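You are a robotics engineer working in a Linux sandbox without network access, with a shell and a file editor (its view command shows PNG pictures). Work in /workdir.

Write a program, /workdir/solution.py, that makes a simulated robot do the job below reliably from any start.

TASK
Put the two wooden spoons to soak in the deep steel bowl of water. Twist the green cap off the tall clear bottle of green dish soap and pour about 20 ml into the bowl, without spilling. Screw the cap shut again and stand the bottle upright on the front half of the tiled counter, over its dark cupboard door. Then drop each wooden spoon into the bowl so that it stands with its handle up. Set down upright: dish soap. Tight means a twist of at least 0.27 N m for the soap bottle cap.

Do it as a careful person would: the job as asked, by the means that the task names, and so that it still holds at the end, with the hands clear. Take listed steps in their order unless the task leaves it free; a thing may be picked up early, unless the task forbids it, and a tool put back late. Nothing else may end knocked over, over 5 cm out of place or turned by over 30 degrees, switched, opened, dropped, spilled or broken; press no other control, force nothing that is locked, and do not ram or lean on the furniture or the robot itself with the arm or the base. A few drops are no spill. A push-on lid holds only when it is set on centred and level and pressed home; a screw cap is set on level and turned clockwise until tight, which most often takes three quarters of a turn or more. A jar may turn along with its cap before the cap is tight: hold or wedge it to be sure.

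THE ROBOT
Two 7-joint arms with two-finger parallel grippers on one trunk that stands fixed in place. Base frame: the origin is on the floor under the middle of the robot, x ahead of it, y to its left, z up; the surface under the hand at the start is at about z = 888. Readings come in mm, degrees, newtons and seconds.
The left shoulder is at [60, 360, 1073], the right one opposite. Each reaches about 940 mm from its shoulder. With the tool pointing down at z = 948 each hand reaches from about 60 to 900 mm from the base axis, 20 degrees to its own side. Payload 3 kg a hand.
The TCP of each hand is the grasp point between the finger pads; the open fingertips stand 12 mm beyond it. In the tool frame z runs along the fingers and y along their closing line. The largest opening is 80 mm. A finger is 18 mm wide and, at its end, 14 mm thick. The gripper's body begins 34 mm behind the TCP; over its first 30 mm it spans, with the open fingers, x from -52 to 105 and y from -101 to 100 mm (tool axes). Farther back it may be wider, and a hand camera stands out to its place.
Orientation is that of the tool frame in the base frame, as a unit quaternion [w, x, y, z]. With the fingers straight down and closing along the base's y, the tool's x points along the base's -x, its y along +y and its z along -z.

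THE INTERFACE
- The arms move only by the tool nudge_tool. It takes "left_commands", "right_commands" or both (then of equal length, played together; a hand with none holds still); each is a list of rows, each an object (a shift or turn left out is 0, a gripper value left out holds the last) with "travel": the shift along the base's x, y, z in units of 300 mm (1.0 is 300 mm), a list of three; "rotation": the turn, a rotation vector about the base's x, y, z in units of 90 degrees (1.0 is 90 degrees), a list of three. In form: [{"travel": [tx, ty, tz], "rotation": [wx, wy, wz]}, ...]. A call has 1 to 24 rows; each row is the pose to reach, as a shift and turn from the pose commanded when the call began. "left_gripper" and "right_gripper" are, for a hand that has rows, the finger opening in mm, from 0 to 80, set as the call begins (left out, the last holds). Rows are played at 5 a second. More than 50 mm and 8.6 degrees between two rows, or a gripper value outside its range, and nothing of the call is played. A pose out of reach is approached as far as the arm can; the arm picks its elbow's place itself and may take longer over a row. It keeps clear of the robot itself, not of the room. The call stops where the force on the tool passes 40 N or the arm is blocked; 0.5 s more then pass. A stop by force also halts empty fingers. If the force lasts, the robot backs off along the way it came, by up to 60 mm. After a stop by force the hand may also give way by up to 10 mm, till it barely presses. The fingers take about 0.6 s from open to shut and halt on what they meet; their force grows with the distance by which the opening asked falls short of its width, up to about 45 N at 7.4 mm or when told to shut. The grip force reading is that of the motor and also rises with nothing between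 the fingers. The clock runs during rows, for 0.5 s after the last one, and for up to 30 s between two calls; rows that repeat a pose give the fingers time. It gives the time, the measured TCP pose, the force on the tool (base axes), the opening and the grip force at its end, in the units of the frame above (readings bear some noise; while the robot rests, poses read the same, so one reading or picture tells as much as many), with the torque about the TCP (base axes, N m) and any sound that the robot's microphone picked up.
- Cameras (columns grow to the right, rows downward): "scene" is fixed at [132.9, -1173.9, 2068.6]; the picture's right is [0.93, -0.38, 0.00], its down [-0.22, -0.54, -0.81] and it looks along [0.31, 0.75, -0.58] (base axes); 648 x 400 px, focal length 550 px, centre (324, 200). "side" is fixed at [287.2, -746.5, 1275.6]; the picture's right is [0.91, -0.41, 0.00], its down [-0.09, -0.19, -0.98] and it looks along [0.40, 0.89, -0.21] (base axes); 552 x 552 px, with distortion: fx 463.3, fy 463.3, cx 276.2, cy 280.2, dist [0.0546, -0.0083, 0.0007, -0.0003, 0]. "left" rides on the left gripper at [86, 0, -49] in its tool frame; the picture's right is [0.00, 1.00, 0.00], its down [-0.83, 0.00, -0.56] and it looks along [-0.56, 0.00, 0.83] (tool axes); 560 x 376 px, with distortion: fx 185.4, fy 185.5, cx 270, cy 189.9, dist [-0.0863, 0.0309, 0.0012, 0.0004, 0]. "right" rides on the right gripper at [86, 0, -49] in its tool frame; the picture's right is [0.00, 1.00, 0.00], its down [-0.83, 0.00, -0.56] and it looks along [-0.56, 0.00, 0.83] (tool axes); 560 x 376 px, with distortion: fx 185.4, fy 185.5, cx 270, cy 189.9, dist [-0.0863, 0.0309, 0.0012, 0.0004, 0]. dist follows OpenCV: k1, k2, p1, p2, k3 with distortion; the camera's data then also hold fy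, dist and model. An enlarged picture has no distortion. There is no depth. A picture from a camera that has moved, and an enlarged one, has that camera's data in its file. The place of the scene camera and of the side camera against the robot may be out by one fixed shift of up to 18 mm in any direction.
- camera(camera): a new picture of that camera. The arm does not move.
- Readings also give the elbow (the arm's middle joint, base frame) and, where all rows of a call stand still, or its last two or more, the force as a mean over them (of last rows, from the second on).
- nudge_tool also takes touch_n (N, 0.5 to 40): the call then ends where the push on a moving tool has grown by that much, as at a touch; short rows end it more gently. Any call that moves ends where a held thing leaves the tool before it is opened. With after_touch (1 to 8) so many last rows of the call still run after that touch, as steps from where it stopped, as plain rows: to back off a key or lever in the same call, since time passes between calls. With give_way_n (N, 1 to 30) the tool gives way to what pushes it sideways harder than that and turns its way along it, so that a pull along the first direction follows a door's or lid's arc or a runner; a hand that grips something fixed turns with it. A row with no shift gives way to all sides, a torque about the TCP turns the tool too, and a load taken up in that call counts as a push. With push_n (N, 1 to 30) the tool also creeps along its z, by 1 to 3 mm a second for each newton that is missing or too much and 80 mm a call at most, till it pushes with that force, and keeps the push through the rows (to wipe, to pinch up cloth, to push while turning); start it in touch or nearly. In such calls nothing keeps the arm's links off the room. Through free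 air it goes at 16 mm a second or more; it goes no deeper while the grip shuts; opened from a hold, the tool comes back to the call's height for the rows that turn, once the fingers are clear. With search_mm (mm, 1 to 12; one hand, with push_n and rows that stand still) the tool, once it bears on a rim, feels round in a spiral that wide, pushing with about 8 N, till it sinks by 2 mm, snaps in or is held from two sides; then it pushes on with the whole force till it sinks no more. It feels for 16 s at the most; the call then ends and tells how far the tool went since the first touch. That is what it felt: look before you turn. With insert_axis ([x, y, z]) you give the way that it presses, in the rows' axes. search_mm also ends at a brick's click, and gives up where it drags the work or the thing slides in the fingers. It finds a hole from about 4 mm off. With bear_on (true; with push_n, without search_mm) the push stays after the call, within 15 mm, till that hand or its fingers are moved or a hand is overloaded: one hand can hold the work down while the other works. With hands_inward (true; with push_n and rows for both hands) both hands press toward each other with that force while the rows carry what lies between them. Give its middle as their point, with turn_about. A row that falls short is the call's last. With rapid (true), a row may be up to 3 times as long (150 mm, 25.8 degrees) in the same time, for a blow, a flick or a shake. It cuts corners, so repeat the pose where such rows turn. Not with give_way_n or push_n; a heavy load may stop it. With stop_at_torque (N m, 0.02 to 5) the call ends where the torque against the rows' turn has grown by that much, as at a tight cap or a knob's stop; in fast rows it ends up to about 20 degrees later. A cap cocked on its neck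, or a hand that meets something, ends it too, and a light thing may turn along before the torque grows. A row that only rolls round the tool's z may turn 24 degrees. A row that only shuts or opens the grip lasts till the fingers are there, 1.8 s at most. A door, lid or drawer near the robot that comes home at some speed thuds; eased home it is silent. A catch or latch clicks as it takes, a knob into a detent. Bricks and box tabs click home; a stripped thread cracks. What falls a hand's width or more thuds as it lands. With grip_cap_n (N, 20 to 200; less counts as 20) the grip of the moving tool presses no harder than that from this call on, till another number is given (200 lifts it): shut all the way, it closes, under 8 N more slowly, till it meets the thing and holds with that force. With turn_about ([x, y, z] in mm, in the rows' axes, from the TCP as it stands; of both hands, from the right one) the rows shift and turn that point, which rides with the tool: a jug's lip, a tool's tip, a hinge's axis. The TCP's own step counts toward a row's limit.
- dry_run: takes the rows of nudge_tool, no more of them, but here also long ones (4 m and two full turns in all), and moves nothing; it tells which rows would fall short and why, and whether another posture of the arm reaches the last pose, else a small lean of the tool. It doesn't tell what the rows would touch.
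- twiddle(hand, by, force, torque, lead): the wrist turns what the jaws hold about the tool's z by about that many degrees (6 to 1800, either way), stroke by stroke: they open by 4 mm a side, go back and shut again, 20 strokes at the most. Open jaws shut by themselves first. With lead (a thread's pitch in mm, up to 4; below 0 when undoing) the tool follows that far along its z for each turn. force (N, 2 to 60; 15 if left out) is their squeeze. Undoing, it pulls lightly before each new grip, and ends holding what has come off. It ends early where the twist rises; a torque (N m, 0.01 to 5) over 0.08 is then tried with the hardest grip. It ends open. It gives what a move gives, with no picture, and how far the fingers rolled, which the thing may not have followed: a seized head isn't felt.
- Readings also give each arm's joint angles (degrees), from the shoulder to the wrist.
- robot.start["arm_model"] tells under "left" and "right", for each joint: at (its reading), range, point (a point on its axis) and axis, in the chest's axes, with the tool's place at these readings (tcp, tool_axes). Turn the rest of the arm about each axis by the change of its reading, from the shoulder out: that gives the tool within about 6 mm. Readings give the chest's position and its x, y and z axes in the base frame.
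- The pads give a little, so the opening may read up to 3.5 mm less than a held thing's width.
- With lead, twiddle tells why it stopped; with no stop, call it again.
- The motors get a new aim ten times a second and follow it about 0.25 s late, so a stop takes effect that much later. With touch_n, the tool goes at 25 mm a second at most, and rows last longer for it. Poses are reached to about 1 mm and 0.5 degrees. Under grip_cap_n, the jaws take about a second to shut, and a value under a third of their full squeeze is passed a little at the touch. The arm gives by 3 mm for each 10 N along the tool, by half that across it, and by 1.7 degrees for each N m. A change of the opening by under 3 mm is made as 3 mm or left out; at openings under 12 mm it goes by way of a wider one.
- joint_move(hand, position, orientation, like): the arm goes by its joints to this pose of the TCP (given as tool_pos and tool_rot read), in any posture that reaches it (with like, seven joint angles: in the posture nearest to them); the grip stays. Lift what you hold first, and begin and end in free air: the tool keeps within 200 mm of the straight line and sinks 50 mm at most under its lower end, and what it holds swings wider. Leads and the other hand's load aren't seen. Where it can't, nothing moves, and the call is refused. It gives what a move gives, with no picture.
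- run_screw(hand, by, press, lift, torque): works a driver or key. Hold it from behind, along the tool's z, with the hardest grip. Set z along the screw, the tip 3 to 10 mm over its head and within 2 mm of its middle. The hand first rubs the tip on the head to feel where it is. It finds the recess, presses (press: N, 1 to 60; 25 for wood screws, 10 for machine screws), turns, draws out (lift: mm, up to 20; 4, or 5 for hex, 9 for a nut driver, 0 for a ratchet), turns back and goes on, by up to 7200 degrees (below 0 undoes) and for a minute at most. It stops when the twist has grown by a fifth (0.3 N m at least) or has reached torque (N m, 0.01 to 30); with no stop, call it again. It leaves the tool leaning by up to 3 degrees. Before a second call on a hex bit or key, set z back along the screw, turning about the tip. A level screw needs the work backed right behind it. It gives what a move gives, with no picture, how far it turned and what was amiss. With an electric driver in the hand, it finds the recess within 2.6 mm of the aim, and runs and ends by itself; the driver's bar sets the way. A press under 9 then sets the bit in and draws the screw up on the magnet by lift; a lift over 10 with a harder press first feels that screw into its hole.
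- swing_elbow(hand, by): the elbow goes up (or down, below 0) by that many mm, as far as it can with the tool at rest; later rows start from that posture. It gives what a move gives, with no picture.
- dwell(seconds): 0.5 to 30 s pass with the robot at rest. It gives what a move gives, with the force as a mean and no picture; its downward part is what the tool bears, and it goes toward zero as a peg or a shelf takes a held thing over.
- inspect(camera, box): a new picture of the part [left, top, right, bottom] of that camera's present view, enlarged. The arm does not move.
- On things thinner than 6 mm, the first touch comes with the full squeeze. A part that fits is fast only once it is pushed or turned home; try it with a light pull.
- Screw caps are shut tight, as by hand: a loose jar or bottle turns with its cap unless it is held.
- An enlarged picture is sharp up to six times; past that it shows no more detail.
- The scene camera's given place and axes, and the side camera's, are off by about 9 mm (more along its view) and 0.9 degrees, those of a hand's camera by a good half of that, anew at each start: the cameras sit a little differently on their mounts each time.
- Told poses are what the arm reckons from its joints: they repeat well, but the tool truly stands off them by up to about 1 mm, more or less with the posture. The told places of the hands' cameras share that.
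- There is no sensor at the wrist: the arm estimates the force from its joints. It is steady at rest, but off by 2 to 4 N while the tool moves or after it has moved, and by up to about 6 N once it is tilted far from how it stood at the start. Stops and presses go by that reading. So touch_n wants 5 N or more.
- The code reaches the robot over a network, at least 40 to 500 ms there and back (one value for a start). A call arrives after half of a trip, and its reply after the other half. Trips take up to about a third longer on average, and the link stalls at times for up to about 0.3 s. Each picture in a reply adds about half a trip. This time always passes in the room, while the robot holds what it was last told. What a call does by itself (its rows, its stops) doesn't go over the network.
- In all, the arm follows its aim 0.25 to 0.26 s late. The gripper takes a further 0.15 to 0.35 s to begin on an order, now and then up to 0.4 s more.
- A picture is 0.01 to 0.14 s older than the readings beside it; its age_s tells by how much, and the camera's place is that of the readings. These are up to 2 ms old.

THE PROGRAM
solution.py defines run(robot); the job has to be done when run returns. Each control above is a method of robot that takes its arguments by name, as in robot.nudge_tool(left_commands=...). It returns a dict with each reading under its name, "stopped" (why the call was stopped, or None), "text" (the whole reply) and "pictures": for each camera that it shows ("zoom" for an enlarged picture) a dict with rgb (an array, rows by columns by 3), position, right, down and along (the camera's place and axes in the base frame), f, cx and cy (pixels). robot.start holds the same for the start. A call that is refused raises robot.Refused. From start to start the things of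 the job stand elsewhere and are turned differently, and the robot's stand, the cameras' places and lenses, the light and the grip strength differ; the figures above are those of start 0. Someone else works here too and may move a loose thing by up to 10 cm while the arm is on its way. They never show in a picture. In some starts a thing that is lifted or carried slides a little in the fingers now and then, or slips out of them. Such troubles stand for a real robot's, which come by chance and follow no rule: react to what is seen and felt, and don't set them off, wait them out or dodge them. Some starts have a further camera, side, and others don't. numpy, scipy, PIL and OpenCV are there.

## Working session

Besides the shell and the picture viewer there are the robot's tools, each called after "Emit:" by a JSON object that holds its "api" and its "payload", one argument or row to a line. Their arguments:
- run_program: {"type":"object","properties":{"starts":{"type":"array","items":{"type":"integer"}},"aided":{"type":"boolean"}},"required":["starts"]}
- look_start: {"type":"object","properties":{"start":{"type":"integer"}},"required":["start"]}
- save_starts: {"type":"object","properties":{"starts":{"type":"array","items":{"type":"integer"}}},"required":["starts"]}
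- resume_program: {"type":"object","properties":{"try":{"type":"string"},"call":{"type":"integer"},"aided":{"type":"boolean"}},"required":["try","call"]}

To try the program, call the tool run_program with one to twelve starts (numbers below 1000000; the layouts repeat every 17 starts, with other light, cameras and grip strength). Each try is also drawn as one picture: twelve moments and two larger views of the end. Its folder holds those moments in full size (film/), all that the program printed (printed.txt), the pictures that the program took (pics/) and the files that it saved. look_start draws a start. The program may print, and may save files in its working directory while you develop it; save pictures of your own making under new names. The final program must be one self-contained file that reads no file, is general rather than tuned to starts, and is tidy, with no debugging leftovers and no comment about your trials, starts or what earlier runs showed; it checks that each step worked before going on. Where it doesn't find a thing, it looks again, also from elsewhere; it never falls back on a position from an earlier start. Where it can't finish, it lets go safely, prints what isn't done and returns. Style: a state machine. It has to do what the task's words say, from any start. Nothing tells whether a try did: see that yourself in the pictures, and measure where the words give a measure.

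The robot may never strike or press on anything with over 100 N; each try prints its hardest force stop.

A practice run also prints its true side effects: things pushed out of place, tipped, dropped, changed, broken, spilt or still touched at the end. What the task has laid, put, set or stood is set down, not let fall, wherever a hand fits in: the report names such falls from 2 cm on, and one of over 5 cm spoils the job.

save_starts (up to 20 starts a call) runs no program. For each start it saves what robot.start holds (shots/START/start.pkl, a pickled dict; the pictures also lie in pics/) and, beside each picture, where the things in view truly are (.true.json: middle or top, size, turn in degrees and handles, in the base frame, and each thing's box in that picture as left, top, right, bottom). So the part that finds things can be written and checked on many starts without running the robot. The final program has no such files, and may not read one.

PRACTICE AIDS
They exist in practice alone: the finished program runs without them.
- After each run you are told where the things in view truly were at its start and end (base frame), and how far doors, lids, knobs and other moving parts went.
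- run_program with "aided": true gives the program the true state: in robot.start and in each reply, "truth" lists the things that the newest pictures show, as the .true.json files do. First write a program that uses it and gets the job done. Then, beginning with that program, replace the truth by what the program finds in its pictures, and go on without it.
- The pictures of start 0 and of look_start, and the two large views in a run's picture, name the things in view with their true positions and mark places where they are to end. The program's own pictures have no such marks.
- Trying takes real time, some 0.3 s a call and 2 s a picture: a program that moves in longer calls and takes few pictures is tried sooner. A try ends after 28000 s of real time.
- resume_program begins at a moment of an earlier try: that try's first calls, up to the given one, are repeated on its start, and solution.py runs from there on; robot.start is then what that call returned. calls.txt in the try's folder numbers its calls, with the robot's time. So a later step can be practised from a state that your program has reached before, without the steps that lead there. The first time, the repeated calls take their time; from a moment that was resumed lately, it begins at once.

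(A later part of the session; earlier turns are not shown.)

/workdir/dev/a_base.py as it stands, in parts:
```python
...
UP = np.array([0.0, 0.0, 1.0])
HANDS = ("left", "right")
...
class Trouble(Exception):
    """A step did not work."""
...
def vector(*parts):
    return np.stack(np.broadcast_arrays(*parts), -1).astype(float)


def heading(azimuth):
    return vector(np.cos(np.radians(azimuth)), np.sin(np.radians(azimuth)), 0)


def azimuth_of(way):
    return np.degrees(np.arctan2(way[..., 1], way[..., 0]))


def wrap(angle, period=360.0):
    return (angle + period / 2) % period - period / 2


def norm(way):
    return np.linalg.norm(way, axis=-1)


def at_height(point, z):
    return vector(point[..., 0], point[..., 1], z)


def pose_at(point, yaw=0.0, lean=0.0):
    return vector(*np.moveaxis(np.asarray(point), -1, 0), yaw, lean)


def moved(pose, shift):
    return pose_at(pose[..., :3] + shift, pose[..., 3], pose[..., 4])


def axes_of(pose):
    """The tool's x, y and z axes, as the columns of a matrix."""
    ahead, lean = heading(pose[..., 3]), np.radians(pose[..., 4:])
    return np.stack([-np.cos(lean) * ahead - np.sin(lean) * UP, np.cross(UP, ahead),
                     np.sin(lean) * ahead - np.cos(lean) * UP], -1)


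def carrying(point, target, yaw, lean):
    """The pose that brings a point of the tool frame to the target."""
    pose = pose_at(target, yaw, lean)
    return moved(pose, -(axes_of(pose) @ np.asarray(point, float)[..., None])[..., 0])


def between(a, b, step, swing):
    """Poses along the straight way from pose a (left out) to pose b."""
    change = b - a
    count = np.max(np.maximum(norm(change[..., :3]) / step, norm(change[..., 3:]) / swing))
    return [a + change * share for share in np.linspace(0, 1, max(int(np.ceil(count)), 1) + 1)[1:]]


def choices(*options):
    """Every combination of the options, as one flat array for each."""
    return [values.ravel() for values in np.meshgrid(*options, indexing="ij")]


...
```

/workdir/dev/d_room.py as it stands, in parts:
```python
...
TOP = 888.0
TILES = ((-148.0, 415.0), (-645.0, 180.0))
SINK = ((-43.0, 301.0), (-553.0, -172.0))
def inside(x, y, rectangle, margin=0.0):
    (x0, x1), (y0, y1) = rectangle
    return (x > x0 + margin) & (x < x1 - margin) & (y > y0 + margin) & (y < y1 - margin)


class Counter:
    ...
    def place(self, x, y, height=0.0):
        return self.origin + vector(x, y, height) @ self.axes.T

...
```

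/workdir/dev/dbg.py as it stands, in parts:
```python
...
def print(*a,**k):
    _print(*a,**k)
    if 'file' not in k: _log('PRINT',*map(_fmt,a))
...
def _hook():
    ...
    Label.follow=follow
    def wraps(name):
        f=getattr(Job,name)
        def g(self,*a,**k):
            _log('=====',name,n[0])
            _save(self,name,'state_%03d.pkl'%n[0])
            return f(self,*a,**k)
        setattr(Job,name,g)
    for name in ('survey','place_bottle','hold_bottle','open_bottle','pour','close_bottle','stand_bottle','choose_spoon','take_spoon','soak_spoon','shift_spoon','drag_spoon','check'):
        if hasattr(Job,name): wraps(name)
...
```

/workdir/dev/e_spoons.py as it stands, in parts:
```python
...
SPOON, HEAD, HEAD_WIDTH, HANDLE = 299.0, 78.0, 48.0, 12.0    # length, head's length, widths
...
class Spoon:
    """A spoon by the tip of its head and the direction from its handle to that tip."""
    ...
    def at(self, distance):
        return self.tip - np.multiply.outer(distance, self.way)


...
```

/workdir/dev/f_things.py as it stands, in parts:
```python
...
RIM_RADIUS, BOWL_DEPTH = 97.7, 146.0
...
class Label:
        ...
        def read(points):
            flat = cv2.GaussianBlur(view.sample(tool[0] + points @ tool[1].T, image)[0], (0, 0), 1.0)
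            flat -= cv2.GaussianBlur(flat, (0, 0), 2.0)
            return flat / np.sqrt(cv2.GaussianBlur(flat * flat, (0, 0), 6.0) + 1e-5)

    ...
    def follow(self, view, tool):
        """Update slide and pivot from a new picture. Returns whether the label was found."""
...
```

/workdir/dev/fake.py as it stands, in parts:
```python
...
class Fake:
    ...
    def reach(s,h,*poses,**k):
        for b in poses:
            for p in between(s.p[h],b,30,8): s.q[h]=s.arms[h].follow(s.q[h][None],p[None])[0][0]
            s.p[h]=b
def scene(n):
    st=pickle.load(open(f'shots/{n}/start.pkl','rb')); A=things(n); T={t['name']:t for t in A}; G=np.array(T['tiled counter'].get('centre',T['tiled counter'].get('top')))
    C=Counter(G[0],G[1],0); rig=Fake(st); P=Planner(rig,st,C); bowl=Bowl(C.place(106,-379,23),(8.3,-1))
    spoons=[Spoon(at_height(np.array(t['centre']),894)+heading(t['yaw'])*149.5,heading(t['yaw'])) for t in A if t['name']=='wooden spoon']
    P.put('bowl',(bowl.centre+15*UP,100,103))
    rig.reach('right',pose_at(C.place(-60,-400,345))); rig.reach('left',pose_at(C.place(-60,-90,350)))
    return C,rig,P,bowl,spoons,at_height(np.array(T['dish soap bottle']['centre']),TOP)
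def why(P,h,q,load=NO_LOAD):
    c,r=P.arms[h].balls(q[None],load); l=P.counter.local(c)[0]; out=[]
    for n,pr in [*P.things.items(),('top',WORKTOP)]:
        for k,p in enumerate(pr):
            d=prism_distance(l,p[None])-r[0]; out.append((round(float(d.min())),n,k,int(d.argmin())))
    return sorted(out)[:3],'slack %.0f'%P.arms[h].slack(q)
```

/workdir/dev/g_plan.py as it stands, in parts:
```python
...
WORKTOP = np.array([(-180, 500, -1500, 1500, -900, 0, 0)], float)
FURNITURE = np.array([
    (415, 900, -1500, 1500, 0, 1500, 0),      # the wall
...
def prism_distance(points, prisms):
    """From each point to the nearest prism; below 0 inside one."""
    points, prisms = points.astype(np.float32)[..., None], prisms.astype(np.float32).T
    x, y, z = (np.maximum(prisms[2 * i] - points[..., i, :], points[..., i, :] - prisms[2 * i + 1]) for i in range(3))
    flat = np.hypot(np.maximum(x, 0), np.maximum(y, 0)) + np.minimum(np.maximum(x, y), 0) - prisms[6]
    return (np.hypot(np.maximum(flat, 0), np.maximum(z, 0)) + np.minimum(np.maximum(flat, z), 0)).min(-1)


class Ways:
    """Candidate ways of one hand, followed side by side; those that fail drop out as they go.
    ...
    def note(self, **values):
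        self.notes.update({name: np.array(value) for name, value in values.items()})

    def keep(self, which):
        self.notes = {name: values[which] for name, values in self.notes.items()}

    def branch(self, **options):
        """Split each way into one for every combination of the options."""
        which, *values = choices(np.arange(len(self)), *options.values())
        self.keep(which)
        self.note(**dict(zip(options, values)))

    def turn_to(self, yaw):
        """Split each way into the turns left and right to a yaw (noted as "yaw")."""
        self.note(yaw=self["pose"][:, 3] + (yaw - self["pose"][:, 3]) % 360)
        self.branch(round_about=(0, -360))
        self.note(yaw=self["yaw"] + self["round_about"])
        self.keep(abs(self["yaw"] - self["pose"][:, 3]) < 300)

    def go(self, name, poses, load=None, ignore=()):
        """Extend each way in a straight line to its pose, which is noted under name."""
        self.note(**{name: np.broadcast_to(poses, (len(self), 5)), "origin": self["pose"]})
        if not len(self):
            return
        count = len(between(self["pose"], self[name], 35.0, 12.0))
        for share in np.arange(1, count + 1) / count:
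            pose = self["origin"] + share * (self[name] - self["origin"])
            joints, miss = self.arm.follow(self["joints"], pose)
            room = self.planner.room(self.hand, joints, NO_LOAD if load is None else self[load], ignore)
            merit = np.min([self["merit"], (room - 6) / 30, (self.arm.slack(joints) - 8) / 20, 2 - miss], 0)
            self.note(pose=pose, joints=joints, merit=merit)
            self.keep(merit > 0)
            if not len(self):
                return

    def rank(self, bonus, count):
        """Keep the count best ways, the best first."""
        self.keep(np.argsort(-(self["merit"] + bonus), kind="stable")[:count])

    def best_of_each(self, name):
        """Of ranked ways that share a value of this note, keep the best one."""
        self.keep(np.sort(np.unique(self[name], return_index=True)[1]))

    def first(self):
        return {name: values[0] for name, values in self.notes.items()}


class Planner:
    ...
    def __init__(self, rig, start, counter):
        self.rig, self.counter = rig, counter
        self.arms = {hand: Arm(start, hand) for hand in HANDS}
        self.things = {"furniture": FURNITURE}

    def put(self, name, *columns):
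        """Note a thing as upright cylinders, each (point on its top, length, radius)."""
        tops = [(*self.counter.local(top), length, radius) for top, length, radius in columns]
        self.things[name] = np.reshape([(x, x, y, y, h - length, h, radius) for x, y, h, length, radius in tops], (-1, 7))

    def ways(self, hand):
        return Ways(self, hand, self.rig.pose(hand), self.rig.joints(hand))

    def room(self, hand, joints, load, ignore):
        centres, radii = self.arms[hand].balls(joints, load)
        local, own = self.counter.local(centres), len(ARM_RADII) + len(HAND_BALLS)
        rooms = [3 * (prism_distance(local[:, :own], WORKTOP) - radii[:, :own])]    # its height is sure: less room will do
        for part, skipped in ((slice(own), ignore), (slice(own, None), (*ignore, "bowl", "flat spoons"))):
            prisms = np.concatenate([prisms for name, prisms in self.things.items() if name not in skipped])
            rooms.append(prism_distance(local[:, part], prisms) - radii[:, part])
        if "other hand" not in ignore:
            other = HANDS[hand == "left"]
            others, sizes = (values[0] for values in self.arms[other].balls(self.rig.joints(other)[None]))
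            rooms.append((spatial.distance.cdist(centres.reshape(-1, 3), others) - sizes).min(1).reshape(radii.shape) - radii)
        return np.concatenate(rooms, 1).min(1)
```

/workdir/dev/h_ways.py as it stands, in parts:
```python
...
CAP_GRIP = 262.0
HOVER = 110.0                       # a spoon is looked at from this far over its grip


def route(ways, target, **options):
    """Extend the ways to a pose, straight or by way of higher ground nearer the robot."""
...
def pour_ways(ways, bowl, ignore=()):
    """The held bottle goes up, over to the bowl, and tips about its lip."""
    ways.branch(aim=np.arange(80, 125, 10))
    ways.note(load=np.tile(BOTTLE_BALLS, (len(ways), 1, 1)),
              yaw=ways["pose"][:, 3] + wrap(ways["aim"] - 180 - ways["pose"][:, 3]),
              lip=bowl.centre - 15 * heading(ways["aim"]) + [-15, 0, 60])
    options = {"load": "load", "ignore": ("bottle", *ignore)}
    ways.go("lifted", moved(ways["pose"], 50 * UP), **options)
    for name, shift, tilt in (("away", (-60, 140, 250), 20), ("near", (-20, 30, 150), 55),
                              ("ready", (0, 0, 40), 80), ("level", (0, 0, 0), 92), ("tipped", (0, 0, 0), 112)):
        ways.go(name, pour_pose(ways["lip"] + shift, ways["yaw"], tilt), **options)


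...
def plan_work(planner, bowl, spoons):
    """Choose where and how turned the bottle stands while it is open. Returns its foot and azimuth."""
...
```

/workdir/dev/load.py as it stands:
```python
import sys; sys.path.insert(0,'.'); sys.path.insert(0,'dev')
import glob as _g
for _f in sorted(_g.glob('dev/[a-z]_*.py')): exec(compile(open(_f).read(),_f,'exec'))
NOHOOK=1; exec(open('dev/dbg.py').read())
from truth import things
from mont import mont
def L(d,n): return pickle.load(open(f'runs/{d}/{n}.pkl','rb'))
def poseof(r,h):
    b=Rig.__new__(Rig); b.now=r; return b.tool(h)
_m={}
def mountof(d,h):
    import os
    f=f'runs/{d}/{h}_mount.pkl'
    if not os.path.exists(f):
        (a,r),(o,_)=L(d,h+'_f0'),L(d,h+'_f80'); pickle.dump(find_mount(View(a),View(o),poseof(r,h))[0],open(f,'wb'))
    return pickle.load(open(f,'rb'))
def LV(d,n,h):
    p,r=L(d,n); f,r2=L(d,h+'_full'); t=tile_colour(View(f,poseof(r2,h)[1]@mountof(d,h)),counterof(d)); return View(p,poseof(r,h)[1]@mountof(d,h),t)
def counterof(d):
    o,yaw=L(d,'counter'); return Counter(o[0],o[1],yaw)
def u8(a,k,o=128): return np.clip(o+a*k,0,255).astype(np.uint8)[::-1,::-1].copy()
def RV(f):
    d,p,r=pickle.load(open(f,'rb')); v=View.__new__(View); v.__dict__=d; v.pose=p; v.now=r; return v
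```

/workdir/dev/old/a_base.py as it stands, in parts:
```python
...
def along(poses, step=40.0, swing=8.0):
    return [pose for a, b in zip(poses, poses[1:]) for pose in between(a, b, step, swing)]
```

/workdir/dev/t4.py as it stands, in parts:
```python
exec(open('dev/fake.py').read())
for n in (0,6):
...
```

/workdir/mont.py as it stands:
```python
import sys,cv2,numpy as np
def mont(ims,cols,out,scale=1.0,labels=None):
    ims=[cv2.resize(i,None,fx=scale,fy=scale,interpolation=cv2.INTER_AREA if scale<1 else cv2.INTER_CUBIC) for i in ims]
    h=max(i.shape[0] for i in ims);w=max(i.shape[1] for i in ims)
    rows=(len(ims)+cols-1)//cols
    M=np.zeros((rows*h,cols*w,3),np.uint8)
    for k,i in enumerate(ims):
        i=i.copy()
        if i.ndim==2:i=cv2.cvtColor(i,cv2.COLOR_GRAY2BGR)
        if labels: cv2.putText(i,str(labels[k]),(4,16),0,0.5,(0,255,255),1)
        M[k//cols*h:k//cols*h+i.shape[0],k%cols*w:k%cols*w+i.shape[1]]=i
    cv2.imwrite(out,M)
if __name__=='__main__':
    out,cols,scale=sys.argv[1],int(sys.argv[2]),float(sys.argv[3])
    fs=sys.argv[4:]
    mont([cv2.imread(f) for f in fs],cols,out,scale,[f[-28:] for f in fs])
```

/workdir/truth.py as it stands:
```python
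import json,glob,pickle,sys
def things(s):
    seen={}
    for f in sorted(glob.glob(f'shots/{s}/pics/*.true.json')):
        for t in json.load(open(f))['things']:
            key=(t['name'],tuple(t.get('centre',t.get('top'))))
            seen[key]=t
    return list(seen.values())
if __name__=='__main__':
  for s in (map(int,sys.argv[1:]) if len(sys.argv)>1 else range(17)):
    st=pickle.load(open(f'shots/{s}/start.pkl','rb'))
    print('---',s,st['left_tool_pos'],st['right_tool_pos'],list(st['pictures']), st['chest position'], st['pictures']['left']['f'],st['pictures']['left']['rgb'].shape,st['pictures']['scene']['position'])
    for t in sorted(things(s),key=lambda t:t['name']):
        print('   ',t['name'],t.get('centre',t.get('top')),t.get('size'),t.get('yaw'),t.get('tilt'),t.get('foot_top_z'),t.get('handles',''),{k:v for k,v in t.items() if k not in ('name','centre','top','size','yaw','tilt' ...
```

View /workdir/v/m.png

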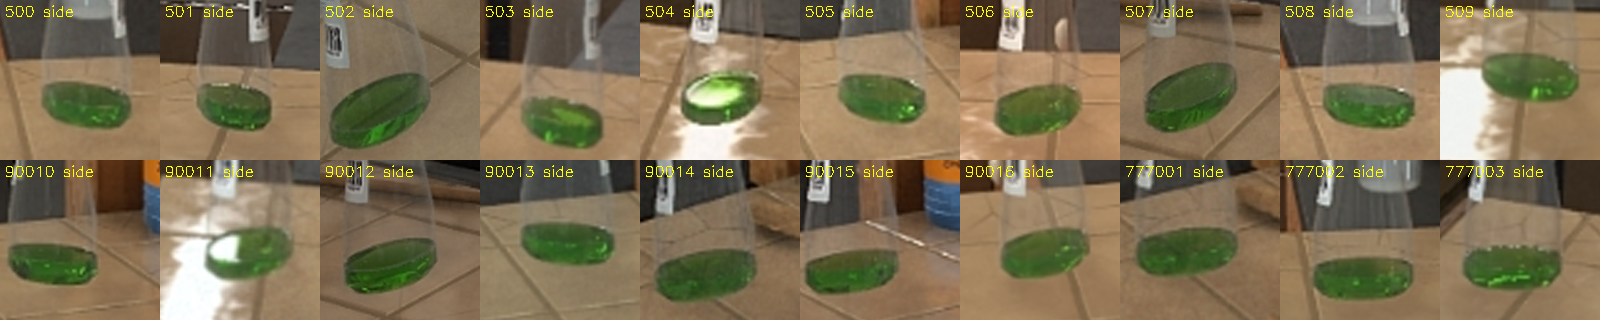

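```bash
cd /workdir
for d in runs/023_start0 runs/023_start2; do ls -l --time-style=full-iso $d/v00* $d/v05* $d/v1[0-9]4* $d/log.txt $d/film.png| awk '{print substr($7,1,8),$9}' | sed -n '1p;5,7p;$p;/film/p;/log/p'; done; cat > /tmp/a.py <<'E'
exec(open('dev/load.py').read())
import os
for n in sorted(map(int,os.listdir('shots')),key=lambda n:(n%17,n)):
    A=things(n); T={t['name']:t for t in A}; G=np.array(T['tiled counter'].get('centre',T['tiled counter'].get('top')))
    print(n%17,n,G[:2],T['tiled counter'].get('yaw'),[(tuple((np.array(t['centre'])-G)[:2].astype(int).tolist()),int(t['yaw'])) for t in A if t['name'] in('wooden spoon','dish soap bottle')])
E
python3 /tmp/a.py
```

```text
00:00:00 runs/023_start0/film.png
00:00:00 runs/023_start0/film.png
11:18:49 runs/023_start0/log.txt
11:06:51 runs/023_start0/v052_r_label_view.pkl
11:07:12 runs/023_start0/v056_l_read_level.pkl
11:07:27 runs/023_start0/v059_r_label_view.pkl
11:18:43 runs/023_start0/v144_r_soak_spoon.pkl
00:00:00 runs/023_start2/film.png
00:00:00 runs/023_start2/film.png
11:24:31 runs/023_start2/log.txt
11:07:00 runs/023_start2/v052_r_label_view.pkl
11:07:19 runs/023_start2/v056_l_read_level.pkl
11:07:35 runs/023_start2/v059_r_label_view.pkl
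11:23:19 runs/023_start2/v154_l_look_at_cap.pkl
0 0 [630. 200.] -90.0 [((1, 8), 1), ((-116, -168), -91), ((237, -87), -3)]
0 90015 [630. 200.] -90.0 [((1, 8), 1), ((-116, -168), -91), ((237, -87), -3)]
0 777002 [630. 200.] -90.0 [((1, 8), 1), ((-116, -168), -91), ((237, -87), -3)]
1 1 [630. 250.] -90.0 [((-59, 17), 27), ((-86, -395), 74), ((159, -114), -171)]
1 90016 [630. 250.] -90.0 [((-59, 17), 27), ((-86, -395), 74), ((159, -114), -171)]
1 777003 [630. 250.] -90.0 [((-59, 17), 27), ((-86, -395), 74), ((159, -114), -171)]
2 2 [680. 150.] -90.0 [((-18, 6), -174), ((-116, -364), -90), ((227, -94), 175)]
3 3 [680. 250.] -90.0 [((1, 1), 175), ((-84, -485), 103), ((146, -128), 1)]
4 4 [730. 250.] -90.0 [((16, 15), -15), ((-63, -239), -87), ((189, -128), -5)]
5 5 [680. 200.] -90.0 [((10, 4), 145), ((-79, -261), 70), ((231, -136), -12)]
6 6 [430. 150.] -90.0 [((0, 12), 61), ((-65, -356), -79), ((353, -195), -77)]
7 7 [630. 150.] -90.0 [((12, 17), 137), ((-97, -325), 70), ((193, -150), 178)]
7 500 [630. 150.] -90.0 [((12, 17), 137), ((-97, -325), 70), ((193, -150), 178)]
8 8 [680. 150.] -90.0 [((-36, 23), 130), ((-124, -314), 91), ((135, -87), -114)]
8 501 [680. 150.] -90.0 [((-36, 23), 130), ((-124, -314), 91), ((135, -87), -114)]
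9 9 [680. 200.] -90.0 [((-46, 6), -97), ((-132, -285), -89), ((244, -138), -177)]
9 502 [680. 200.] -90.0 [((-46, 6), -97), ((-132, -285), -89), ((244, -138), -177)]
10 10 [630. 250.] -90.0 [((22, 17), 147), ((-91, -217), 71), ((192, -119), -176)]
10 503 [630. 250.] -90.0 [((22, 17), 147), ((-91, -217), 71), ((192, -119), -176)]
11 11 [730. 200.] -90.0 [((5, 34), 57), ((-131, -260), 97), ((178, -127), 179)]
11 504 [730. 200.] -90.0 [((5, 34), 57), ((-131, -260), 97), ((178, -127), 179)]
12 12 [680. 250.] -90.0 [((33, 2), -54), ((-129, -202), 84), ((230, -140), -17)]
12 505 [680. 250.] -90.0 [((33, 2), -54), ((-129, -202), 84), ((230, -140), -17)]
12 90010 [680. 250.] -90.0 [((33, 2), -54), ((-129, -202), 84), ((230, -140), -17)]
13 13 [630. 200.] -90.0 [((-53, 27), 41), ((-103, -350), 108), ((148, -74), -129)]
13 506 [630. 200.] -90.0 [((-53, 27), 41), ((-103, -350), 108), ((148, -74), -129)]
13 90011 [630. 200.] -90.0 [((-53, 27), 41), ((-103, -350), 108), ((148, -74), -129)]
14 14 [730. 150.] -90.0 [((3, 21), -101), ((-97, -419), -73), ((182, -111), 14)]
14 507 [730. 150.] -90.0 [((3, 21), -101), ((-97, -419), -73), ((182, -111), 14)]
14 90012 [730. 150.] -90.0 [((3, 21), -101), ((-97, -419), -73), ((182, -111), 14)]
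15 15 [680. 250.] -90.0 [((4, 27), 140), ((-108, -269), 94), ((125, -41), 85)]
15 508 [680. 250.] -90.0 [((4, 27), 140), ((-108, -269), 94), ((125, -41), 85)]
15 90013 [680. 250.] -90.0 [((4, 27), 140), ((-108, -269), 94), ((125, -41), 85)]
16 16 [630. 200.] -90.0 [((-35, 33), -15), ((-83, -233), -111), ((87, -19), 97)]
16 509 [630. 200.] -90.0 [((-35, 33), -15), ((-83, -233), -111), ((87, -19), 97)]
16 90014 [630. 200.] -90.0 [((-35, 33), -15), ((-83, -233), -111), ((87, -19), 97)]
16 777001 [630. 200.] -90.0 [((-35, 33), -15), ((-83, -233), -111), ((87, -19), 97)]
```

```bash
cd /workdir
python3 - <<'E'
s=open('dev/g_plan.py').read()
s=s.replace('''    def go(self, name, poses, load=None, ignore=()):
        """Extend each way in a straight line to its pose, which is noted under name."""''','''    def go(self, name, poses, load=None, ignore=(), spare=()):
        """Extend each way in a straight line to its pose, which is noted under name.

        Things named in ignore count neither for the arm nor for its load; those in spare count for the arm alone.
        """''')
s=s.replace("self[load], ignore)","self[load], ignore, spare)")
s=s.replace("def room(self, hand, joints, load, ignore):","def room(self, hand, joints, load, ignore, spare):")
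s=s.replace('''        for part, skipped in ((slice(own), ignore), (slice(own, None), (*ignore, "bowl", "flat spoons"))):''','''        for part, skipped in ((slice(own), (*ignore, "basin")), (slice(own, None), (*ignore, *spare))):''')
s=s.replace('''self.things = {"furniture": FURNITURE}''','''self.things = {"furniture": FURNITURE, "basin": BASIN}''')
s=s.replace('''FURNITURE = np.array([''','''BASIN = np.array([(-8, 225, -517, -212, 0, 15, 0)], float)    # a load that may touch the counter keeps off it
FURNITURE = np.array([''')
open('dev/g_plan.py','w').write(s)
s=open('dev/h_ways.py').read()
s=s.replace('''options = {"load": "load", "ignore": ("bottle", *ignore)}''','''options = {"load": "load", "ignore": ("bottle", *ignore), "spare": ("basin", "bowl", "flat spoons")}''')
s=s.replace('''HOVER = 110.0                       # a spoon is looked at from this far over its grip\n''','')
open('dev/h_ways.py','w').write(s)
E
cat > dev/i_ways.py <<'E'


# ---------------------------------------------------------------- the ways with a spoon

HOVER = 110.0                        # a spoon is looked at from this far over its grip
BALANCE = 135.0                      # its middle of mass lies this far behind its tip
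HANDY = np.array([450.0, -250.0])    # where the right hand has the most ways of taking it


def spoon_balls(tip, way):
    """Balls that lie within a spoon, from its tip and direction."""
    distances, radii = np.array([22.0, 55, 100, 140, 180, 220, 260, 292]), [14, 14, 0, 0, 0, 0, 0, 0]
    centres = tip[..., None, :] - distances[:, None] * way[..., None, :]
    return vector(*np.moveaxis(centres, -1, 0), radii)


def spoon_pose(ways, tip, way):
    """The poses in which the spoon, held as noted in the ways, has this tip and direction."""
    yaw = azimuth_of(way) + 90 * (1 - ways["flip"])
    pitch = np.degrees(np.arcsin(way[..., 2] / norm(way)))
    return carrying(ways["tip"], tip, yaw, ways["flip"] * (ways["rake"] + pitch))


def aim_at(ways, name, poses):
    """Note the poses under name, once for each way round to their yaw."""
    ways.note(**{name: poses})
    ways.turn_to(ways[name][:, 3])
    ways.note(**{name: pose_at(ways[name][:, :3], ways["yaw"], ways[name][:, 4])})


def grip_ways(planner, hand, spoon, backs, rakes):
    """A hand takes a spoon by the handle: back from the tip, raked toward the head, its camera to either end."""
    ways = planner.ways(hand)
    ways.branch(back=backs, flip=(1, -1), rake=rakes)
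    ways.keep(ways["flip"] * ways["rake"] < 16)
    cos, sin, flip = np.cos(np.radians(ways["rake"])), np.sin(np.radians(ways["rake"])), ways["flip"]
    way = vector(-flip * cos, 0, sin)
    over = 12 * cos + 9 * abs(sin) - HANDLE / 2    # from the handle's axis up to the TCP, the fingertips on the counter
    tip = over[:, None] * vector(flip * sin, 0, cos) + ways["back"][:, None] * way
    ways.note(tip=tip, load=spoon_balls(tip, way), kind=np.arange(len(ways)))
    route(ways, moved(spoon_pose(ways, spoon.tip, spoon.way), HOVER * UP))
    ways.best_of_each("kind")
    ways.go("grip", moved(ways["pose"], -HOVER * UP))
    return ways


def soak_ways(planner, hand, spoon, bowl):
    """A spoon is taken near the end of its handle and goes head first into the bowl, to lean on the rim."""
    ways = grip_ways(planner, hand, spoon, (205, 230, 255, 275), (-15, 0, 12, 22))
    ways.go("lifted", moved(ways["pose"], 60 * UP))
    ways.go("raised", moved(ways["pose"], 130 * UP), load="load")
    ways.branch(side=np.arange(0, 360, 15), gap=(20, 50))
    out = heading(ways["side"]) @ bowl.axes.T
    tip, rim = bowl.bottom + 5 * out + 5 * UP, bowl.centre + (RIM_RADIUS - ways["gap"][:, None]) * out
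    ways.note(downhill=np.maximum(-out[:, 2], 0))
    aim_at(ways, "soak", spoon_pose(ways, tip, tip - rim))
    ways.go("above", moved(ways["soak"], (BOWL_DEPTH + 50) * UP), load="load")
    ways.go("soak", ways["soak"], load="load", spare=("basin", "bowl", "standing spoons"))
    ways.go("clear", moved(ways["soak"], -70 * axes_of(ways["soak"])[..., 2]))
    ways.rank(-ways["gap"] / 120 - 2 * ways["downhill"] - abs(ways["rake"]) / 100 - ways["back"] / 500, 1)
    return ways


def lying_places(planner, tried):
    """Tips and directions with which a spoon would lie flat on free counter, unlike those tried."""
    counter = planner.counter
    x, y, yaw = choices((-95, -40, 20, 80), (-70, -115, -160, -240, -330), np.arange(0, 360, 30))
    ways = heading(yaw + counter.yaw)
    tips = counter.place(x, y, HANDLE / 2) + ways * SPOON / 2
    local = counter.local(spoon_balls(tips, ways)[..., :3])
    free = (inside(local[..., 0], local[..., 1], TILES, 8) & ~inside(local[..., 0], local[..., 1], SINK, -15)).all(1)
    free &= prism_distance(local, np.concatenate(list(planner.things.values()))).min(1) > 45
    for spoon in tried:
        free &= norm(tips - spoon.tip) + norm(tips - SPOON * ways - spoon.at(SPOON)) > 110
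    return tips[free], ways[free]


def shift_ways(planner, hand, spoon, tried):
    """A spoon is taken anywhere along its handle and laid nearer: carried if the grip is firm, else drawn along."""
    ways = grip_ways(planner, hand, spoon, (100, 135, 180, 230, 275), (-45, -30, -15, 0, 15, 30, 45))
    ways.note(lift=np.where(abs(ways["back"] - BALANCE) * (abs(ways["rake"]) - 15) < 1100, 55, 8))
    ways.note(ease=ways["lift"] / 200 - abs(ways["rake"]) / 150 - abs(ways["back"] - BALANCE) / 700)
    ways.rank(ways["ease"], 14)
    ways.go("lifted", moved(ways["pose"], ways["lift"][:, None] * UP))
    ways.branch(draw=(0, 120, 240))
    ways.go("drawn", moved(ways["pose"], -np.outer(ways["draw"], spoon.way * np.sign(spoon.way[0]))), load="load")
    tips, directions = lying_places(planner, tried)
    ways.branch(index=np.arange(len(tips)))
    aim_at(ways, "put", spoon_pose(ways, tips[ways["index"]], directions[ways["index"]]))
    ways.go("brought", moved(ways["put"], ways["lift"][:, None] * UP), load="load")
    ways.go("put", ways["put"])
    ways.go("clear", moved(ways["put"], 90 * UP))
    handles = (tips - 230 * directions)[ways["index"], :2]
    ways.note(worth=ways["ease"] - norm(handles - HANDY) / 300 - abs(ways["put"][:, 3] - ways["grip"][:, 3]) / 600)
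    ways.rank(ways["worth"], 1)
    return ways


def nudge_ways(planner, hand, spoon):
    """The shut fingers go behind a spoon's handle and draw it sideways, toward open counter."""
    ways, push = planner.ways(hand), np.cross(UP, spoon.way)
    push *= np.sign(push @ (planner.counter.place(40, -110) - spoon.at(SPOON / 2)))
    ways.branch(back=(110, 150, 190, 220, 250, 280), flip=(1, -1), rake=(-15, 0, 15, 30, 45))
    ways.note(kind=np.arange(len(ways)))
    height = 2 + 12 * np.cos(np.radians(ways["rake"])) + 9 * abs(np.sin(np.radians(ways["rake"])))
    point = at_height(spoon.at(ways["back"]) - 24 * push, TOP + height)
    route(ways, pose_at(point + HOVER * UP, azimuth_of(push) + 90 * (1 + ways["flip"]), ways["flip"] * ways["rake"]))
    ways.best_of_each("kind")
    ways.go("grip", moved(ways["pose"], -HOVER * UP))
    ways.go("drawn", moved(ways["pose"], 100 * push))
    ways.go("clear", moved(ways["pose"], 90 * UP))
    ways.rank(ways["back"] / 200 - abs(ways["rake"] - 10) / 100, 1)
    return ways


def plan_spoon(planner, bowl, spoons, tried):
    """The next step with one of the spoons: the state that takes it, the spoon, the hand and its way."""
    steps = (("soak_spoon", 0.25, lambda hand, spoon: soak_ways(planner, hand, spoon, bowl)),
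             ("shift_spoon", 0.0, lambda hand, spoon: shift_ways(planner, hand, spoon, tried + spoons)),
             ("soak_spoon", 0.0, lambda hand, spoon: soak_ways(planner, hand, spoon, bowl)),
             ("nudge_spoon", 0.0, lambda hand, spoon: nudge_ways(planner, hand, spoon)))
    for state, least, find in steps:
        for spoon in sorted(spoons, key=lambda spoon: spoon.at(SPOON / 2)[0]):
            planner.put_spoons("flat spoons", [other for other in spoons if other is not spoon])
            plans = [(ways.first(), hand) for hand in HANDS for ways in [find(hand, spoon)] if len(ways)]
            way, hand = max(plans, key=lambda plan: plan[0]["merit"] + plan[0].get("worth", 0), default=(None, None))
            if way and way["merit"] > least:
                return state, spoon, hand, way
    raise Trouble("no hand can get at the spoon")
E
python3 - <<'E'
s=open('/workdir/dev/g_plan.py').read()
s=s.replace('''    def ways(self, hand):
        return Ways(''','''    def put_spoons(self, name, spoons):
        self.put(name, *[(point + 9 * UP, 18, 9) for spoon in spoons for point in spoon.at(np.linspace(20, SPOON - 6, 12))])

    def ways(self, hand):
        return Ways(''')
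open('/workdir/dev/g_plan.py','w').write(s)
E
cat > dev/t5.py <<'E'
exec(open('dev/fake.py').read())
for n in map(int,sys.argv[1:]) if len(sys.argv)>1 else range(17):
    C,rig,P,bowl,spoons,B=scene(n); P.put_spoons('flat spoons',spoons); foot,az=plan_work(P,bowl,spoons)
    P.put("bottle", (foot + 215 * UP, 215, 40), (foot + 280 * UP, 70, 22))
    for o in HANDS: rig.reach(o,pose_at([min(330,C.origin[0]-130), 400 if o == "left" else -450, 1300]))
    line=f'L{n} G{C.origin[:2]} foot{C.local(foot)[:2]}'; tried=[]; standing=[]; t=time.time()
    for k in range(7):
        if not spoons: break
        try: state,sp,h,w=plan_spoon(P,bowl,spoons,tried)
        except Trouble as e: line+='\n   FAIL'; break
        spoons=[s for s in spoons if s is not sp]
        line+=f"\n   {state[:5]} {h[0]} {C.local(sp.at(149.5))[:2].round()} {azimuth_of(sp.way):.0f} m{w['merit']:.2f} d{w['back']} f{w['flip']} r{w['rake']}"
        if state=='soak_spoon':
            line+=f" s{w['side']} g{w['gap']}"; out=heading(w['side'])@bowl.axes.T; tip=bowl.bottom-10*out; d=tip-(bowl.centre+91*out)
            standing.append(Spoon(tip,d/norm(d))); P.put_spoons('standing spoons',standing); tried=[]
        elif state=='shift_spoon':
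            tried.append(sp); tip=w['put'][:3]+axes_of(w['put'])@w['tip']; spoons.append(Spoon(tip,heading(w['put'][3]-90*(1-w['flip'])))); line+=f" lift{w['lift']} draw{w['draw']}"
        else:
            c=sp.at(w['back'])+(w['drawn']-w['grip'])[:3]*0.85; d=sp.at(50)-c; d/=norm(d); spoons.append(Spoon(sp.at(50)+50*d,d))
    print(line,' %.0fs'%(time.time()-t),flush=True)
E
(python3 dev/t5.py 0 1 2 3 4 5 6 7 8 > /tmp/o1 2>&1 & python3 dev/t5.py 9 10 11 12 13 14 15 16 >/tmp/o2 2>&1; wait); cat /tmp/o1 /tmp/o2
```

```text
L0 G[630. 200.] foot[30. 50.]
   soak_ r [-116. -168.] -91 m0.95 d275 f-1 r12 s60 g20
   shift l [237. -87.] -3 m0.34 d230 f-1 r0 lift55 draw0
   soak_ r [ -95. -330.] 90 m0.91 d275 f-1 r12 s90 g20  11s
L1 G[630. 250.] foot[10. 70.]
   soak_ r [ -86. -395.] 74 m1.00 d255 f1 r0 s270 g20
   shift l [ 159. -114.] -171 m1.00 d180 f-1 r-15 lift55 draw240
   soak_ r [ -95. -240.] 90 m0.48 d230 f1 r0 s270 g20  13s
L2 G[680. 150.] foot[-10.  90.]
   soak_ r [-116. -364.] -90 m1.00 d275 f-1 r12 s60 g20
   shift l [227. -94.] 175 m0.76 d100 f1 r-30 lift55 draw0
   soak_ r [ -95. -160.] -90 m0.50 d275 f-1 r0 s90 g20  9s
L3 G[680. 250.] foot[-30.  50.]
   soak_ r [ -84. -485.] 103 m1.00 d275 f-1 r12 s60 g20
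   shift r [ 146. -128.] 1 m0.99 d275 f1 r15 lift55 draw0
   soak_ r [ -95. -330.] 90 m0.70 d275 f-1 r12 s60 g20  8s
L4 G[730. 250.] foot[-70.  70.]
   shift l [ -63. -239.] -87 m1.00 d230 f1 r0 lift55 draw0
   soak_ r [ -95. -330.] -90 m0.93 d275 f-1 r12 s75 g50
   shift l [ 189. -128.] -5 m1.00 d230 f-1 r15 lift55 draw0
   soak_ r [ -95. -160.] 90 m0.33 d255 f1 r0 s45 g20  12s
L5 G[680. 200.] foot[-30.  70.]
   soak_ r [ -79. -261.] 70 m0.64 d275 f1 r0 s330 g20
   shift l [ 231. -136.] -12 m1.00 d230 f-1 r15 lift55 draw0
   soak_ r [ -95. -160.] 90 m0.93 d275 f1 r0 s315 g50  8s
L6 G[430. 150.] foot[70. 50.]
   soak_ r [ -65. -356.] -79 m0.91 d275 f1 r12 s75 g20
   FAIL  8s
L7 G[630. 150.] foot[30. 50.]
   soak_ r [ -97. -325.] 70 m0.82 d275 f1 r0 s60 g20
   shift l [ 193. -150.] 178 m0.57 d100 f-1 r-15 lift55 draw240
   soak_ r [ -95. -330.] 90 m0.91 d275 f-1 r12 s90 g20  9s
L8 G[680. 150.] foot[-10.  90.]
   soak_ r [-124. -314.] 91 m1.00 d275 f-1 r12 s60 g20
   shift r [135. -87.] -114 m0.27 d100 f-1 r-15 lift55 draw0
   soak_ r [ -95. -330.] -90 m0.80 d275 f-1 r12 s90 g20  8s
L9 G[680. 200.] foot[-10.  90.]
   soak_ r [-132. -285.] -89 m1.00 d275 f-1 r12 s60 g20
   shift l [ 244. -138.] -177 m0.04 d100 f1 r-30 lift55 draw240
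   soak_ r [ -95. -330.] 90 m0.71 d275 f-1 r12 s90 g20  9s
L10 G[630. 250.] foot[10. 70.]
   soak_ r [ -91. -217.] 71 m1.00 d255 f1 r0 s270 g20
   shift l [ 192. -119.] -176 m0.57 d100 f-1 r0 lift55 draw120
   soak_ r [ -95. -330.] 90 m1.00 d275 f-1 r22 s60 g20  13s
L11 G[730. 200.] foot[-50.  90.]
   soak_ r [-131. -260.] 97 m0.61 d275 f-1 r12 s60 g20
   shift l [ 178. -127.] 179 m1.00 d100 f1 r-30 lift55 draw120
   shift r [ -95. -160.] -90 m1.00 d230 f-1 r0 lift55 draw0
   soak_ r [ -95. -330.] -90 m0.96 d275 f-1 r12 s60 g50  18s
L12 G[680. 250.] foot[-10.  70.]
   soak_ r [-129. -202.] 84 m0.86 d275 f1 r0 s330 g50
   shift l [ 230. -140.] -17 m0.69 d275 f-1 r0 lift55 draw0
   soak_ r [ -95. -330.] 90 m1.00 d275 f-1 r22 s60 g20  10s
L13 G[630. 200.] foot[30. 50.]
   shift r [-103. -350.] 108 m1.00 d135 f1 r0 lift55 draw0
   soak_ r [ -95. -240.] 90 m0.39 d230 f1 r12 s60 g20
   shift l [148. -74.] -129 m0.49 d100 f-1 r0 lift55 draw240
   soak_ r [ -95. -240.] 90 m0.54 d230 f1 r0 s255 g20  22s
L14 G[730. 150.] foot[-70.  90.]
   soak_ r [ -97. -419.] -73 m0.79 d275 f-1 r12 s60 g20
   shift r [ 182. -111.] 14 m0.99 d275 f1 r15 lift55 draw120
   soak_ r [ -95. -330.] 90 m0.70 d275 f-1 r12 s60 g20  11s
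L15 G[680. 250.] foot[-10.  70.]
   soak_ r [-108. -269.] 94 m0.37 d255 f-1 r12 s45 g20
   shift l [125. -41.] 85 m0.06 d180 f-1 r0 lift55 draw120
   soak_ r [ -95. -330.] 90 m0.73 d275 f-1 r12 s75 g20  7s
L16 G[630. 200.] foot[-30.  90.]
   soak_ r [ -83. -233.] -111 m1.00 d275 f-1 r12 s60 g20
   shift l [ 87. -19.] 97 m0.71 d275 f-1 r0 lift55 draw0
   soak_ r [ -95. -330.] 90 m0.91 d275 f-1 r12 s90 g20  11s
```

```bash
cd /workdir; cat > /tmp/a.py <<'E'
exec(open('dev/fake.py').read())
go=Ways.go
def go2(self,name,*a,**k):
    n=len(self); go(self,name,*a,**k); print('  ',self.hand,name,n,'->',len(self), self['merit'].max() if len(self) else '')
Ways.go=go2
C,rig,P,bowl,spoons,B=scene(6); foot=C.place(70,50)
P.put("bottle", (foot + 215 * UP, 215, 40), (foot + 280 * UP, 70, 22))
for o in HANDS: rig.reach(o,pose_at([min(330,C.origin[0]-130), 400 if o == "left" else -450, 1300]))
sp=spoons[1]; print(C.local(sp.at(np.array([0,110,220,299]))))
for h in HANDS:
    w=nudge_ways(P,h,sp)
push=np.cross(UP,sp.way); push*=-np.sign(push[0])
for back in (150,190,220):
  for flip in (1,-1):
    for rake in (0,15,30):
        point=at_height(sp.at(back)-24*push,TOP+16); p=pose_at(point,wrap(azimuth_of(push)+90*(1+flip)),flip*rake)
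        q=rig.q['right']
        for x in between(rig.p['right'],p,30,8): q=P.arms['right'].follow(q[None],x[None])[0][0]
        print(back,flip,rake,p,why(P,'right',q))
E
python3 /tmp/a.py
```

```text
[[ 386.6 -340.7    6. ]
 [ 361.9 -233.5    6. ]
 [ 337.1 -126.3    6. ]
 [ 319.4  -49.3    6. ]]
   left up 720 -> 720 1.0
   left over 720 -> 58 1.0
   left end 58 -> 11 0.3192042032877604
   left grip 4 -> 0 
   left drawn 0 -> 0 
   left clear 0 -> 0 
   right up 720 -> 720 1.0
   right over 720 -> 222 1.0
   right end 222 -> 65 1.0
   right grip 9 -> 1 0.0327239990234375
   right drawn 1 -> 1 0.0327239990234375
   right clear 1 -> 1 0.0327239990234375
150 1 0 [806.3 -39.1 904.   13.    0. ] ([(-44, 'furniture', 0, 23), (16, 'top', 0, 18), (57, 'furniture', 6, 20)], 'slack -0')
150 1 15 [806.3 -39.1 904.   13.   15. ] ([(-16, 'furniture', 0, 23), (15, 'top', 0, 18), (42, 'basin', 0, 20)], 'slack 37')
150 1 30 [806.3 -39.1 904.   13.   30. ] ([(-7, 'top', 0, 20), (18, 'furniture', 6, 0), (19, 'furniture', 0, 23)], 'slack 52')
150 -1 0 [ 806.3  -39.1  904.  -167.     0. ] ([(-63, 'furniture', 0, 20), (16, 'top', 0, 19), (80, 'furniture', 6, 23)], 'slack -73')
150 -1 15 [ 806.3  -39.1  904.  -167.   -15. ] ([(-52, 'furniture', 0, 20), (15, 'top', 0, 19), (57, 'furniture', 6, 0)], 'slack -75')
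150 -1 30 [ 806.3  -39.1  904.  -167.   -30. ] ([(-32, 'furniture', 0, 20), (14, 'top', 0, 19), (25, 'furniture', 6, 0)], 'slack -71')
190 1 0 [797.3  -0.1 904.   13.    0. ] ([(-24, 'furniture', 0, 23), (15, 'top', 0, 18), (43, 'furniture', 8, 16)], 'slack -17')
190 1 15 [797.3  -0.1 904.   13.   15. ] ([(-7, 'furniture', 0, 23), (15, 'top', 0, 18), (40, 'furniture', 8, 16)], 'slack 33')
190 1 30 [797.3  -0.1 904.   13.   30. ] ([(-7, 'top', 0, 20), (28, 'furniture', 0, 23), (36, 'furniture', 6, 0)], 'slack 49')
190 -1 0 [ 797.3   -0.1  904.  -167.     0. ] ([(-42, 'furniture', 0, 20), (15, 'top', 0, 19), (42, 'furniture', 8, 8)], 'slack -75')
190 -1 15 [ 797.3   -0.1  904.  -167.   -15. ] ([(-43, 'furniture', 0, 20), (15, 'top', 0, 19), (40, 'furniture', 8, 8)], 'slack -79')
190 -1 30 [ 797.3   -0.1  904.  -167.   -30. ] ([(-23, 'furniture', 0, 20), (14, 'top', 0, 19), (42, 'furniture', 8, 8)], 'slack -77')
220 1 0 [790.5  29.1 904.   13.    0. ] ([(0, 'furniture', 0, 23), (14, 'top', 0, 18), (21, 'furniture', 8, 16)], 'slack -29')
220 1 15 [790.5  29.1 904.   13.   15. ] ([(0, 'furniture', 0, 23), (10, 'furniture', 8, 16), (15, 'top', 0, 18)], 'slack 29')
220 1 30 [790.5  29.1 904.   13.   30. ] ([(-7, 'top', 0, 20), (13, 'furniture', 8, 16), (35, 'furniture', 0, 23)], 'slack 46')
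220 -1 0 [ 790.5   29.1  904.  -167.     0. ] ([(-18, 'furniture', 0, 20), (15, 'top', 0, 19), (19, 'furniture', 8, 8)], 'slack -76')
220 -1 15 [ 790.5   29.1  904.  -167.   -15. ] ([(-36, 'furniture', 0, 20), (10, 'furniture', 8, 8), (15, 'top', 0, 19)], 'slack -82')
220 -1 30 [ 790.5   29.1  904.  -167.   -30. ] ([(-16, 'furniture', 0, 20), (13, 'furniture', 8, 8), (14, 'top', 0, 19)], 'slack -81')
```

```bash
cd /workdir; python3 - <<'E'
s=open('dev/i_ways.py').read()
s=s.replace('''    ways.branch(back=(110, 150, 190, 220, 250, 280), flip=(1, -1), rake=(-15, 0, 15, 30, 45))
''','''    ways.branch(back=(110, 150, 180, 205, 230, 280), flip=(1, -1), rake=(0, 12, 22, 40), twist=(-25, 0, 25))
''')
s=s.replace('''azimuth_of(push) + 90 * (1 + ways["flip"]), ways["flip"] * ways["rake"]))''','''yaw, ways["flip"] * ways["rake"]))''')
s=s.replace('''    route(ways, pose_at(point + HOVER * UP, yaw''','''    yaw = azimuth_of(push) + 90 * (1 + ways["flip"]) + ways["twist"]
    route(ways, pose_at(point + HOVER * UP, yaw''')
s=s.replace('''ways.rank(ways["back"] / 200 - abs(ways["rake"] - 10) / 100, 1)''','''ways.rank(ways["back"] / 400 - abs(ways["twist"]) / 200, 1)''')
s=s.replace('''    ways.note(worth=ways["ease"] - norm(handles - HANDY) / 300 - abs(ways["put"][:, 3] - ways["grip"][:, 3]) / 600)
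''','''    ways.note(worth=ways["ease"] + 2 * np.minimum(ways["merit"], 0.5) - norm(handles - HANDY) / 300
              - abs(ways["put"][:, 3] - ways["grip"][:, 3]) / 600)
''')
s=s.replace('''    ways.note(downhill=np.maximum(-out[:, 2], 0))
''','''    crowding = np.clip(1 - prism_distance(planner.counter.local(bowl.centre + 90 * out), planner.things["standing spoons"]) / 50, 0, 1)
    ways.note(flaw=crowding / 2 + 2 * np.maximum(-out[:, 2], 0) + ways["gap"] / 120)
''')
s=s.replace('''ways.rank(-ways["gap"] / 120 - 2 * ways["downhill"] - abs(ways["rake"]) / 100 - ways["back"] / 500, 1)''','''ways.rank(-ways["flaw"] - abs(ways["rake"]) / 100 - ways["back"] / 500, 1)''')
open('dev/i_ways.py','w').write(s)
s=open('dev/g_plan.py').read()
s=s.replace("np.minimum(np.maximum(flat, z), 0)).min(-1)","np.minimum(np.maximum(flat, z), 0)).min(-1, initial=1e3)")
open('dev/g_plan.py','w').write(s)
s=open('dev/t5.py').read()
s=s.replace("tried=[]; standing=[];","tried=[]; standing=[]; P.put_spoons('standing spoons',[]);")
s=s.replace("        else:\n","        else:\n            line+=f\" tw{w['twist']}\"\n")
open('dev/t5.py','w').write(s)
E
(python3 dev/t5.py 0 3 6 8 > /tmp/o1 2>&1 & python3 dev/t5.py 9 13 14 15 >/tmp/o2 2>&1; wait); cat /tmp/o1 /tmp/o2
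```

```text
L0 G[630. 200.] foot[30. 50.]
   soak_ r [-116. -168.] -91 m0.95 d275 f-1 r12 s60 g20
   shift l [237. -87.] -3 m0.54 d230 f-1 r0 lift55 draw0
   soak_ r [ -95. -240.] 90 m0.54 d230 f1 r0 s255 g20  11s
L3 G[680. 250.] foot[-30.  50.]
   soak_ r [ -84. -485.] 103 m1.00 d275 f-1 r12 s60 g20
   shift r [ 146. -128.] 1 m0.99 d275 f1 r15 lift55 draw0
   soak_ r [ -95. -330.] 90 m0.76 d275 f1 r12 s345 g50  8s
L6 G[430. 150.] foot[70. 50.]
   soak_ r [ -65. -356.] -79 m0.91 d275 f1 r12 s75 g20
   FAIL  10s
L8 G[680. 150.] foot[-10.  90.]
   soak_ r [-124. -314.] 91 m1.00 d275 f-1 r12 s60 g20
   shift r [135. -87.] -114 m0.38 d100 f-1 r-15 lift55 draw0
   soak_ r [ -95. -240.] -90 m0.82 d275 f-1 r12 s90 g20  7s
L9 G[680. 200.] foot[-10.  90.]
   soak_ r [-132. -285.] -89 m1.00 d275 f-1 r12 s60 g20
   shift l [ 244. -138.] -177 m0.04 d100 f1 r-30 lift55 draw240
   soak_ r [ -95. -330.] 90 m0.64 d275 f1 r0 s330 g20  9s
L13 G[630. 200.] foot[30. 50.]
   shift r [-103. -350.] 108 m1.00 d135 f1 r0 lift55 draw0
   soak_ r [ -95. -240.] 90 m0.39 d230 f1 r12 s60 g20
   shift l [148. -74.] -129 m0.49 d100 f-1 r0 lift55 draw240
   soak_ r [ -95. -240.] 90 m0.54 d230 f1 r0 s255 g20  15s
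L14 G[730. 150.] foot[-70.  90.]
   soak_ r [ -97. -419.] -73 m0.79 d275 f-1 r12 s60 g20
   shift r [ 182. -111.] 14 m0.99 d275 f1 r15 lift55 draw120
   soak_ r [ -95. -330.] 90 m0.26 d255 f1 r0 s345 g20  10s
L15 G[680. 250.] foot[-10.  70.]
   soak_ r [-108. -269.] 94 m0.37 d255 f-1 r12 s45 g20
   shift l [125. -41.] 85 m0.06 d180 f-1 r0 lift55 draw120
   soak_ r [ -95. -330.] 90 m0.73 d275 f-1 r12 s75 g20  10s
```

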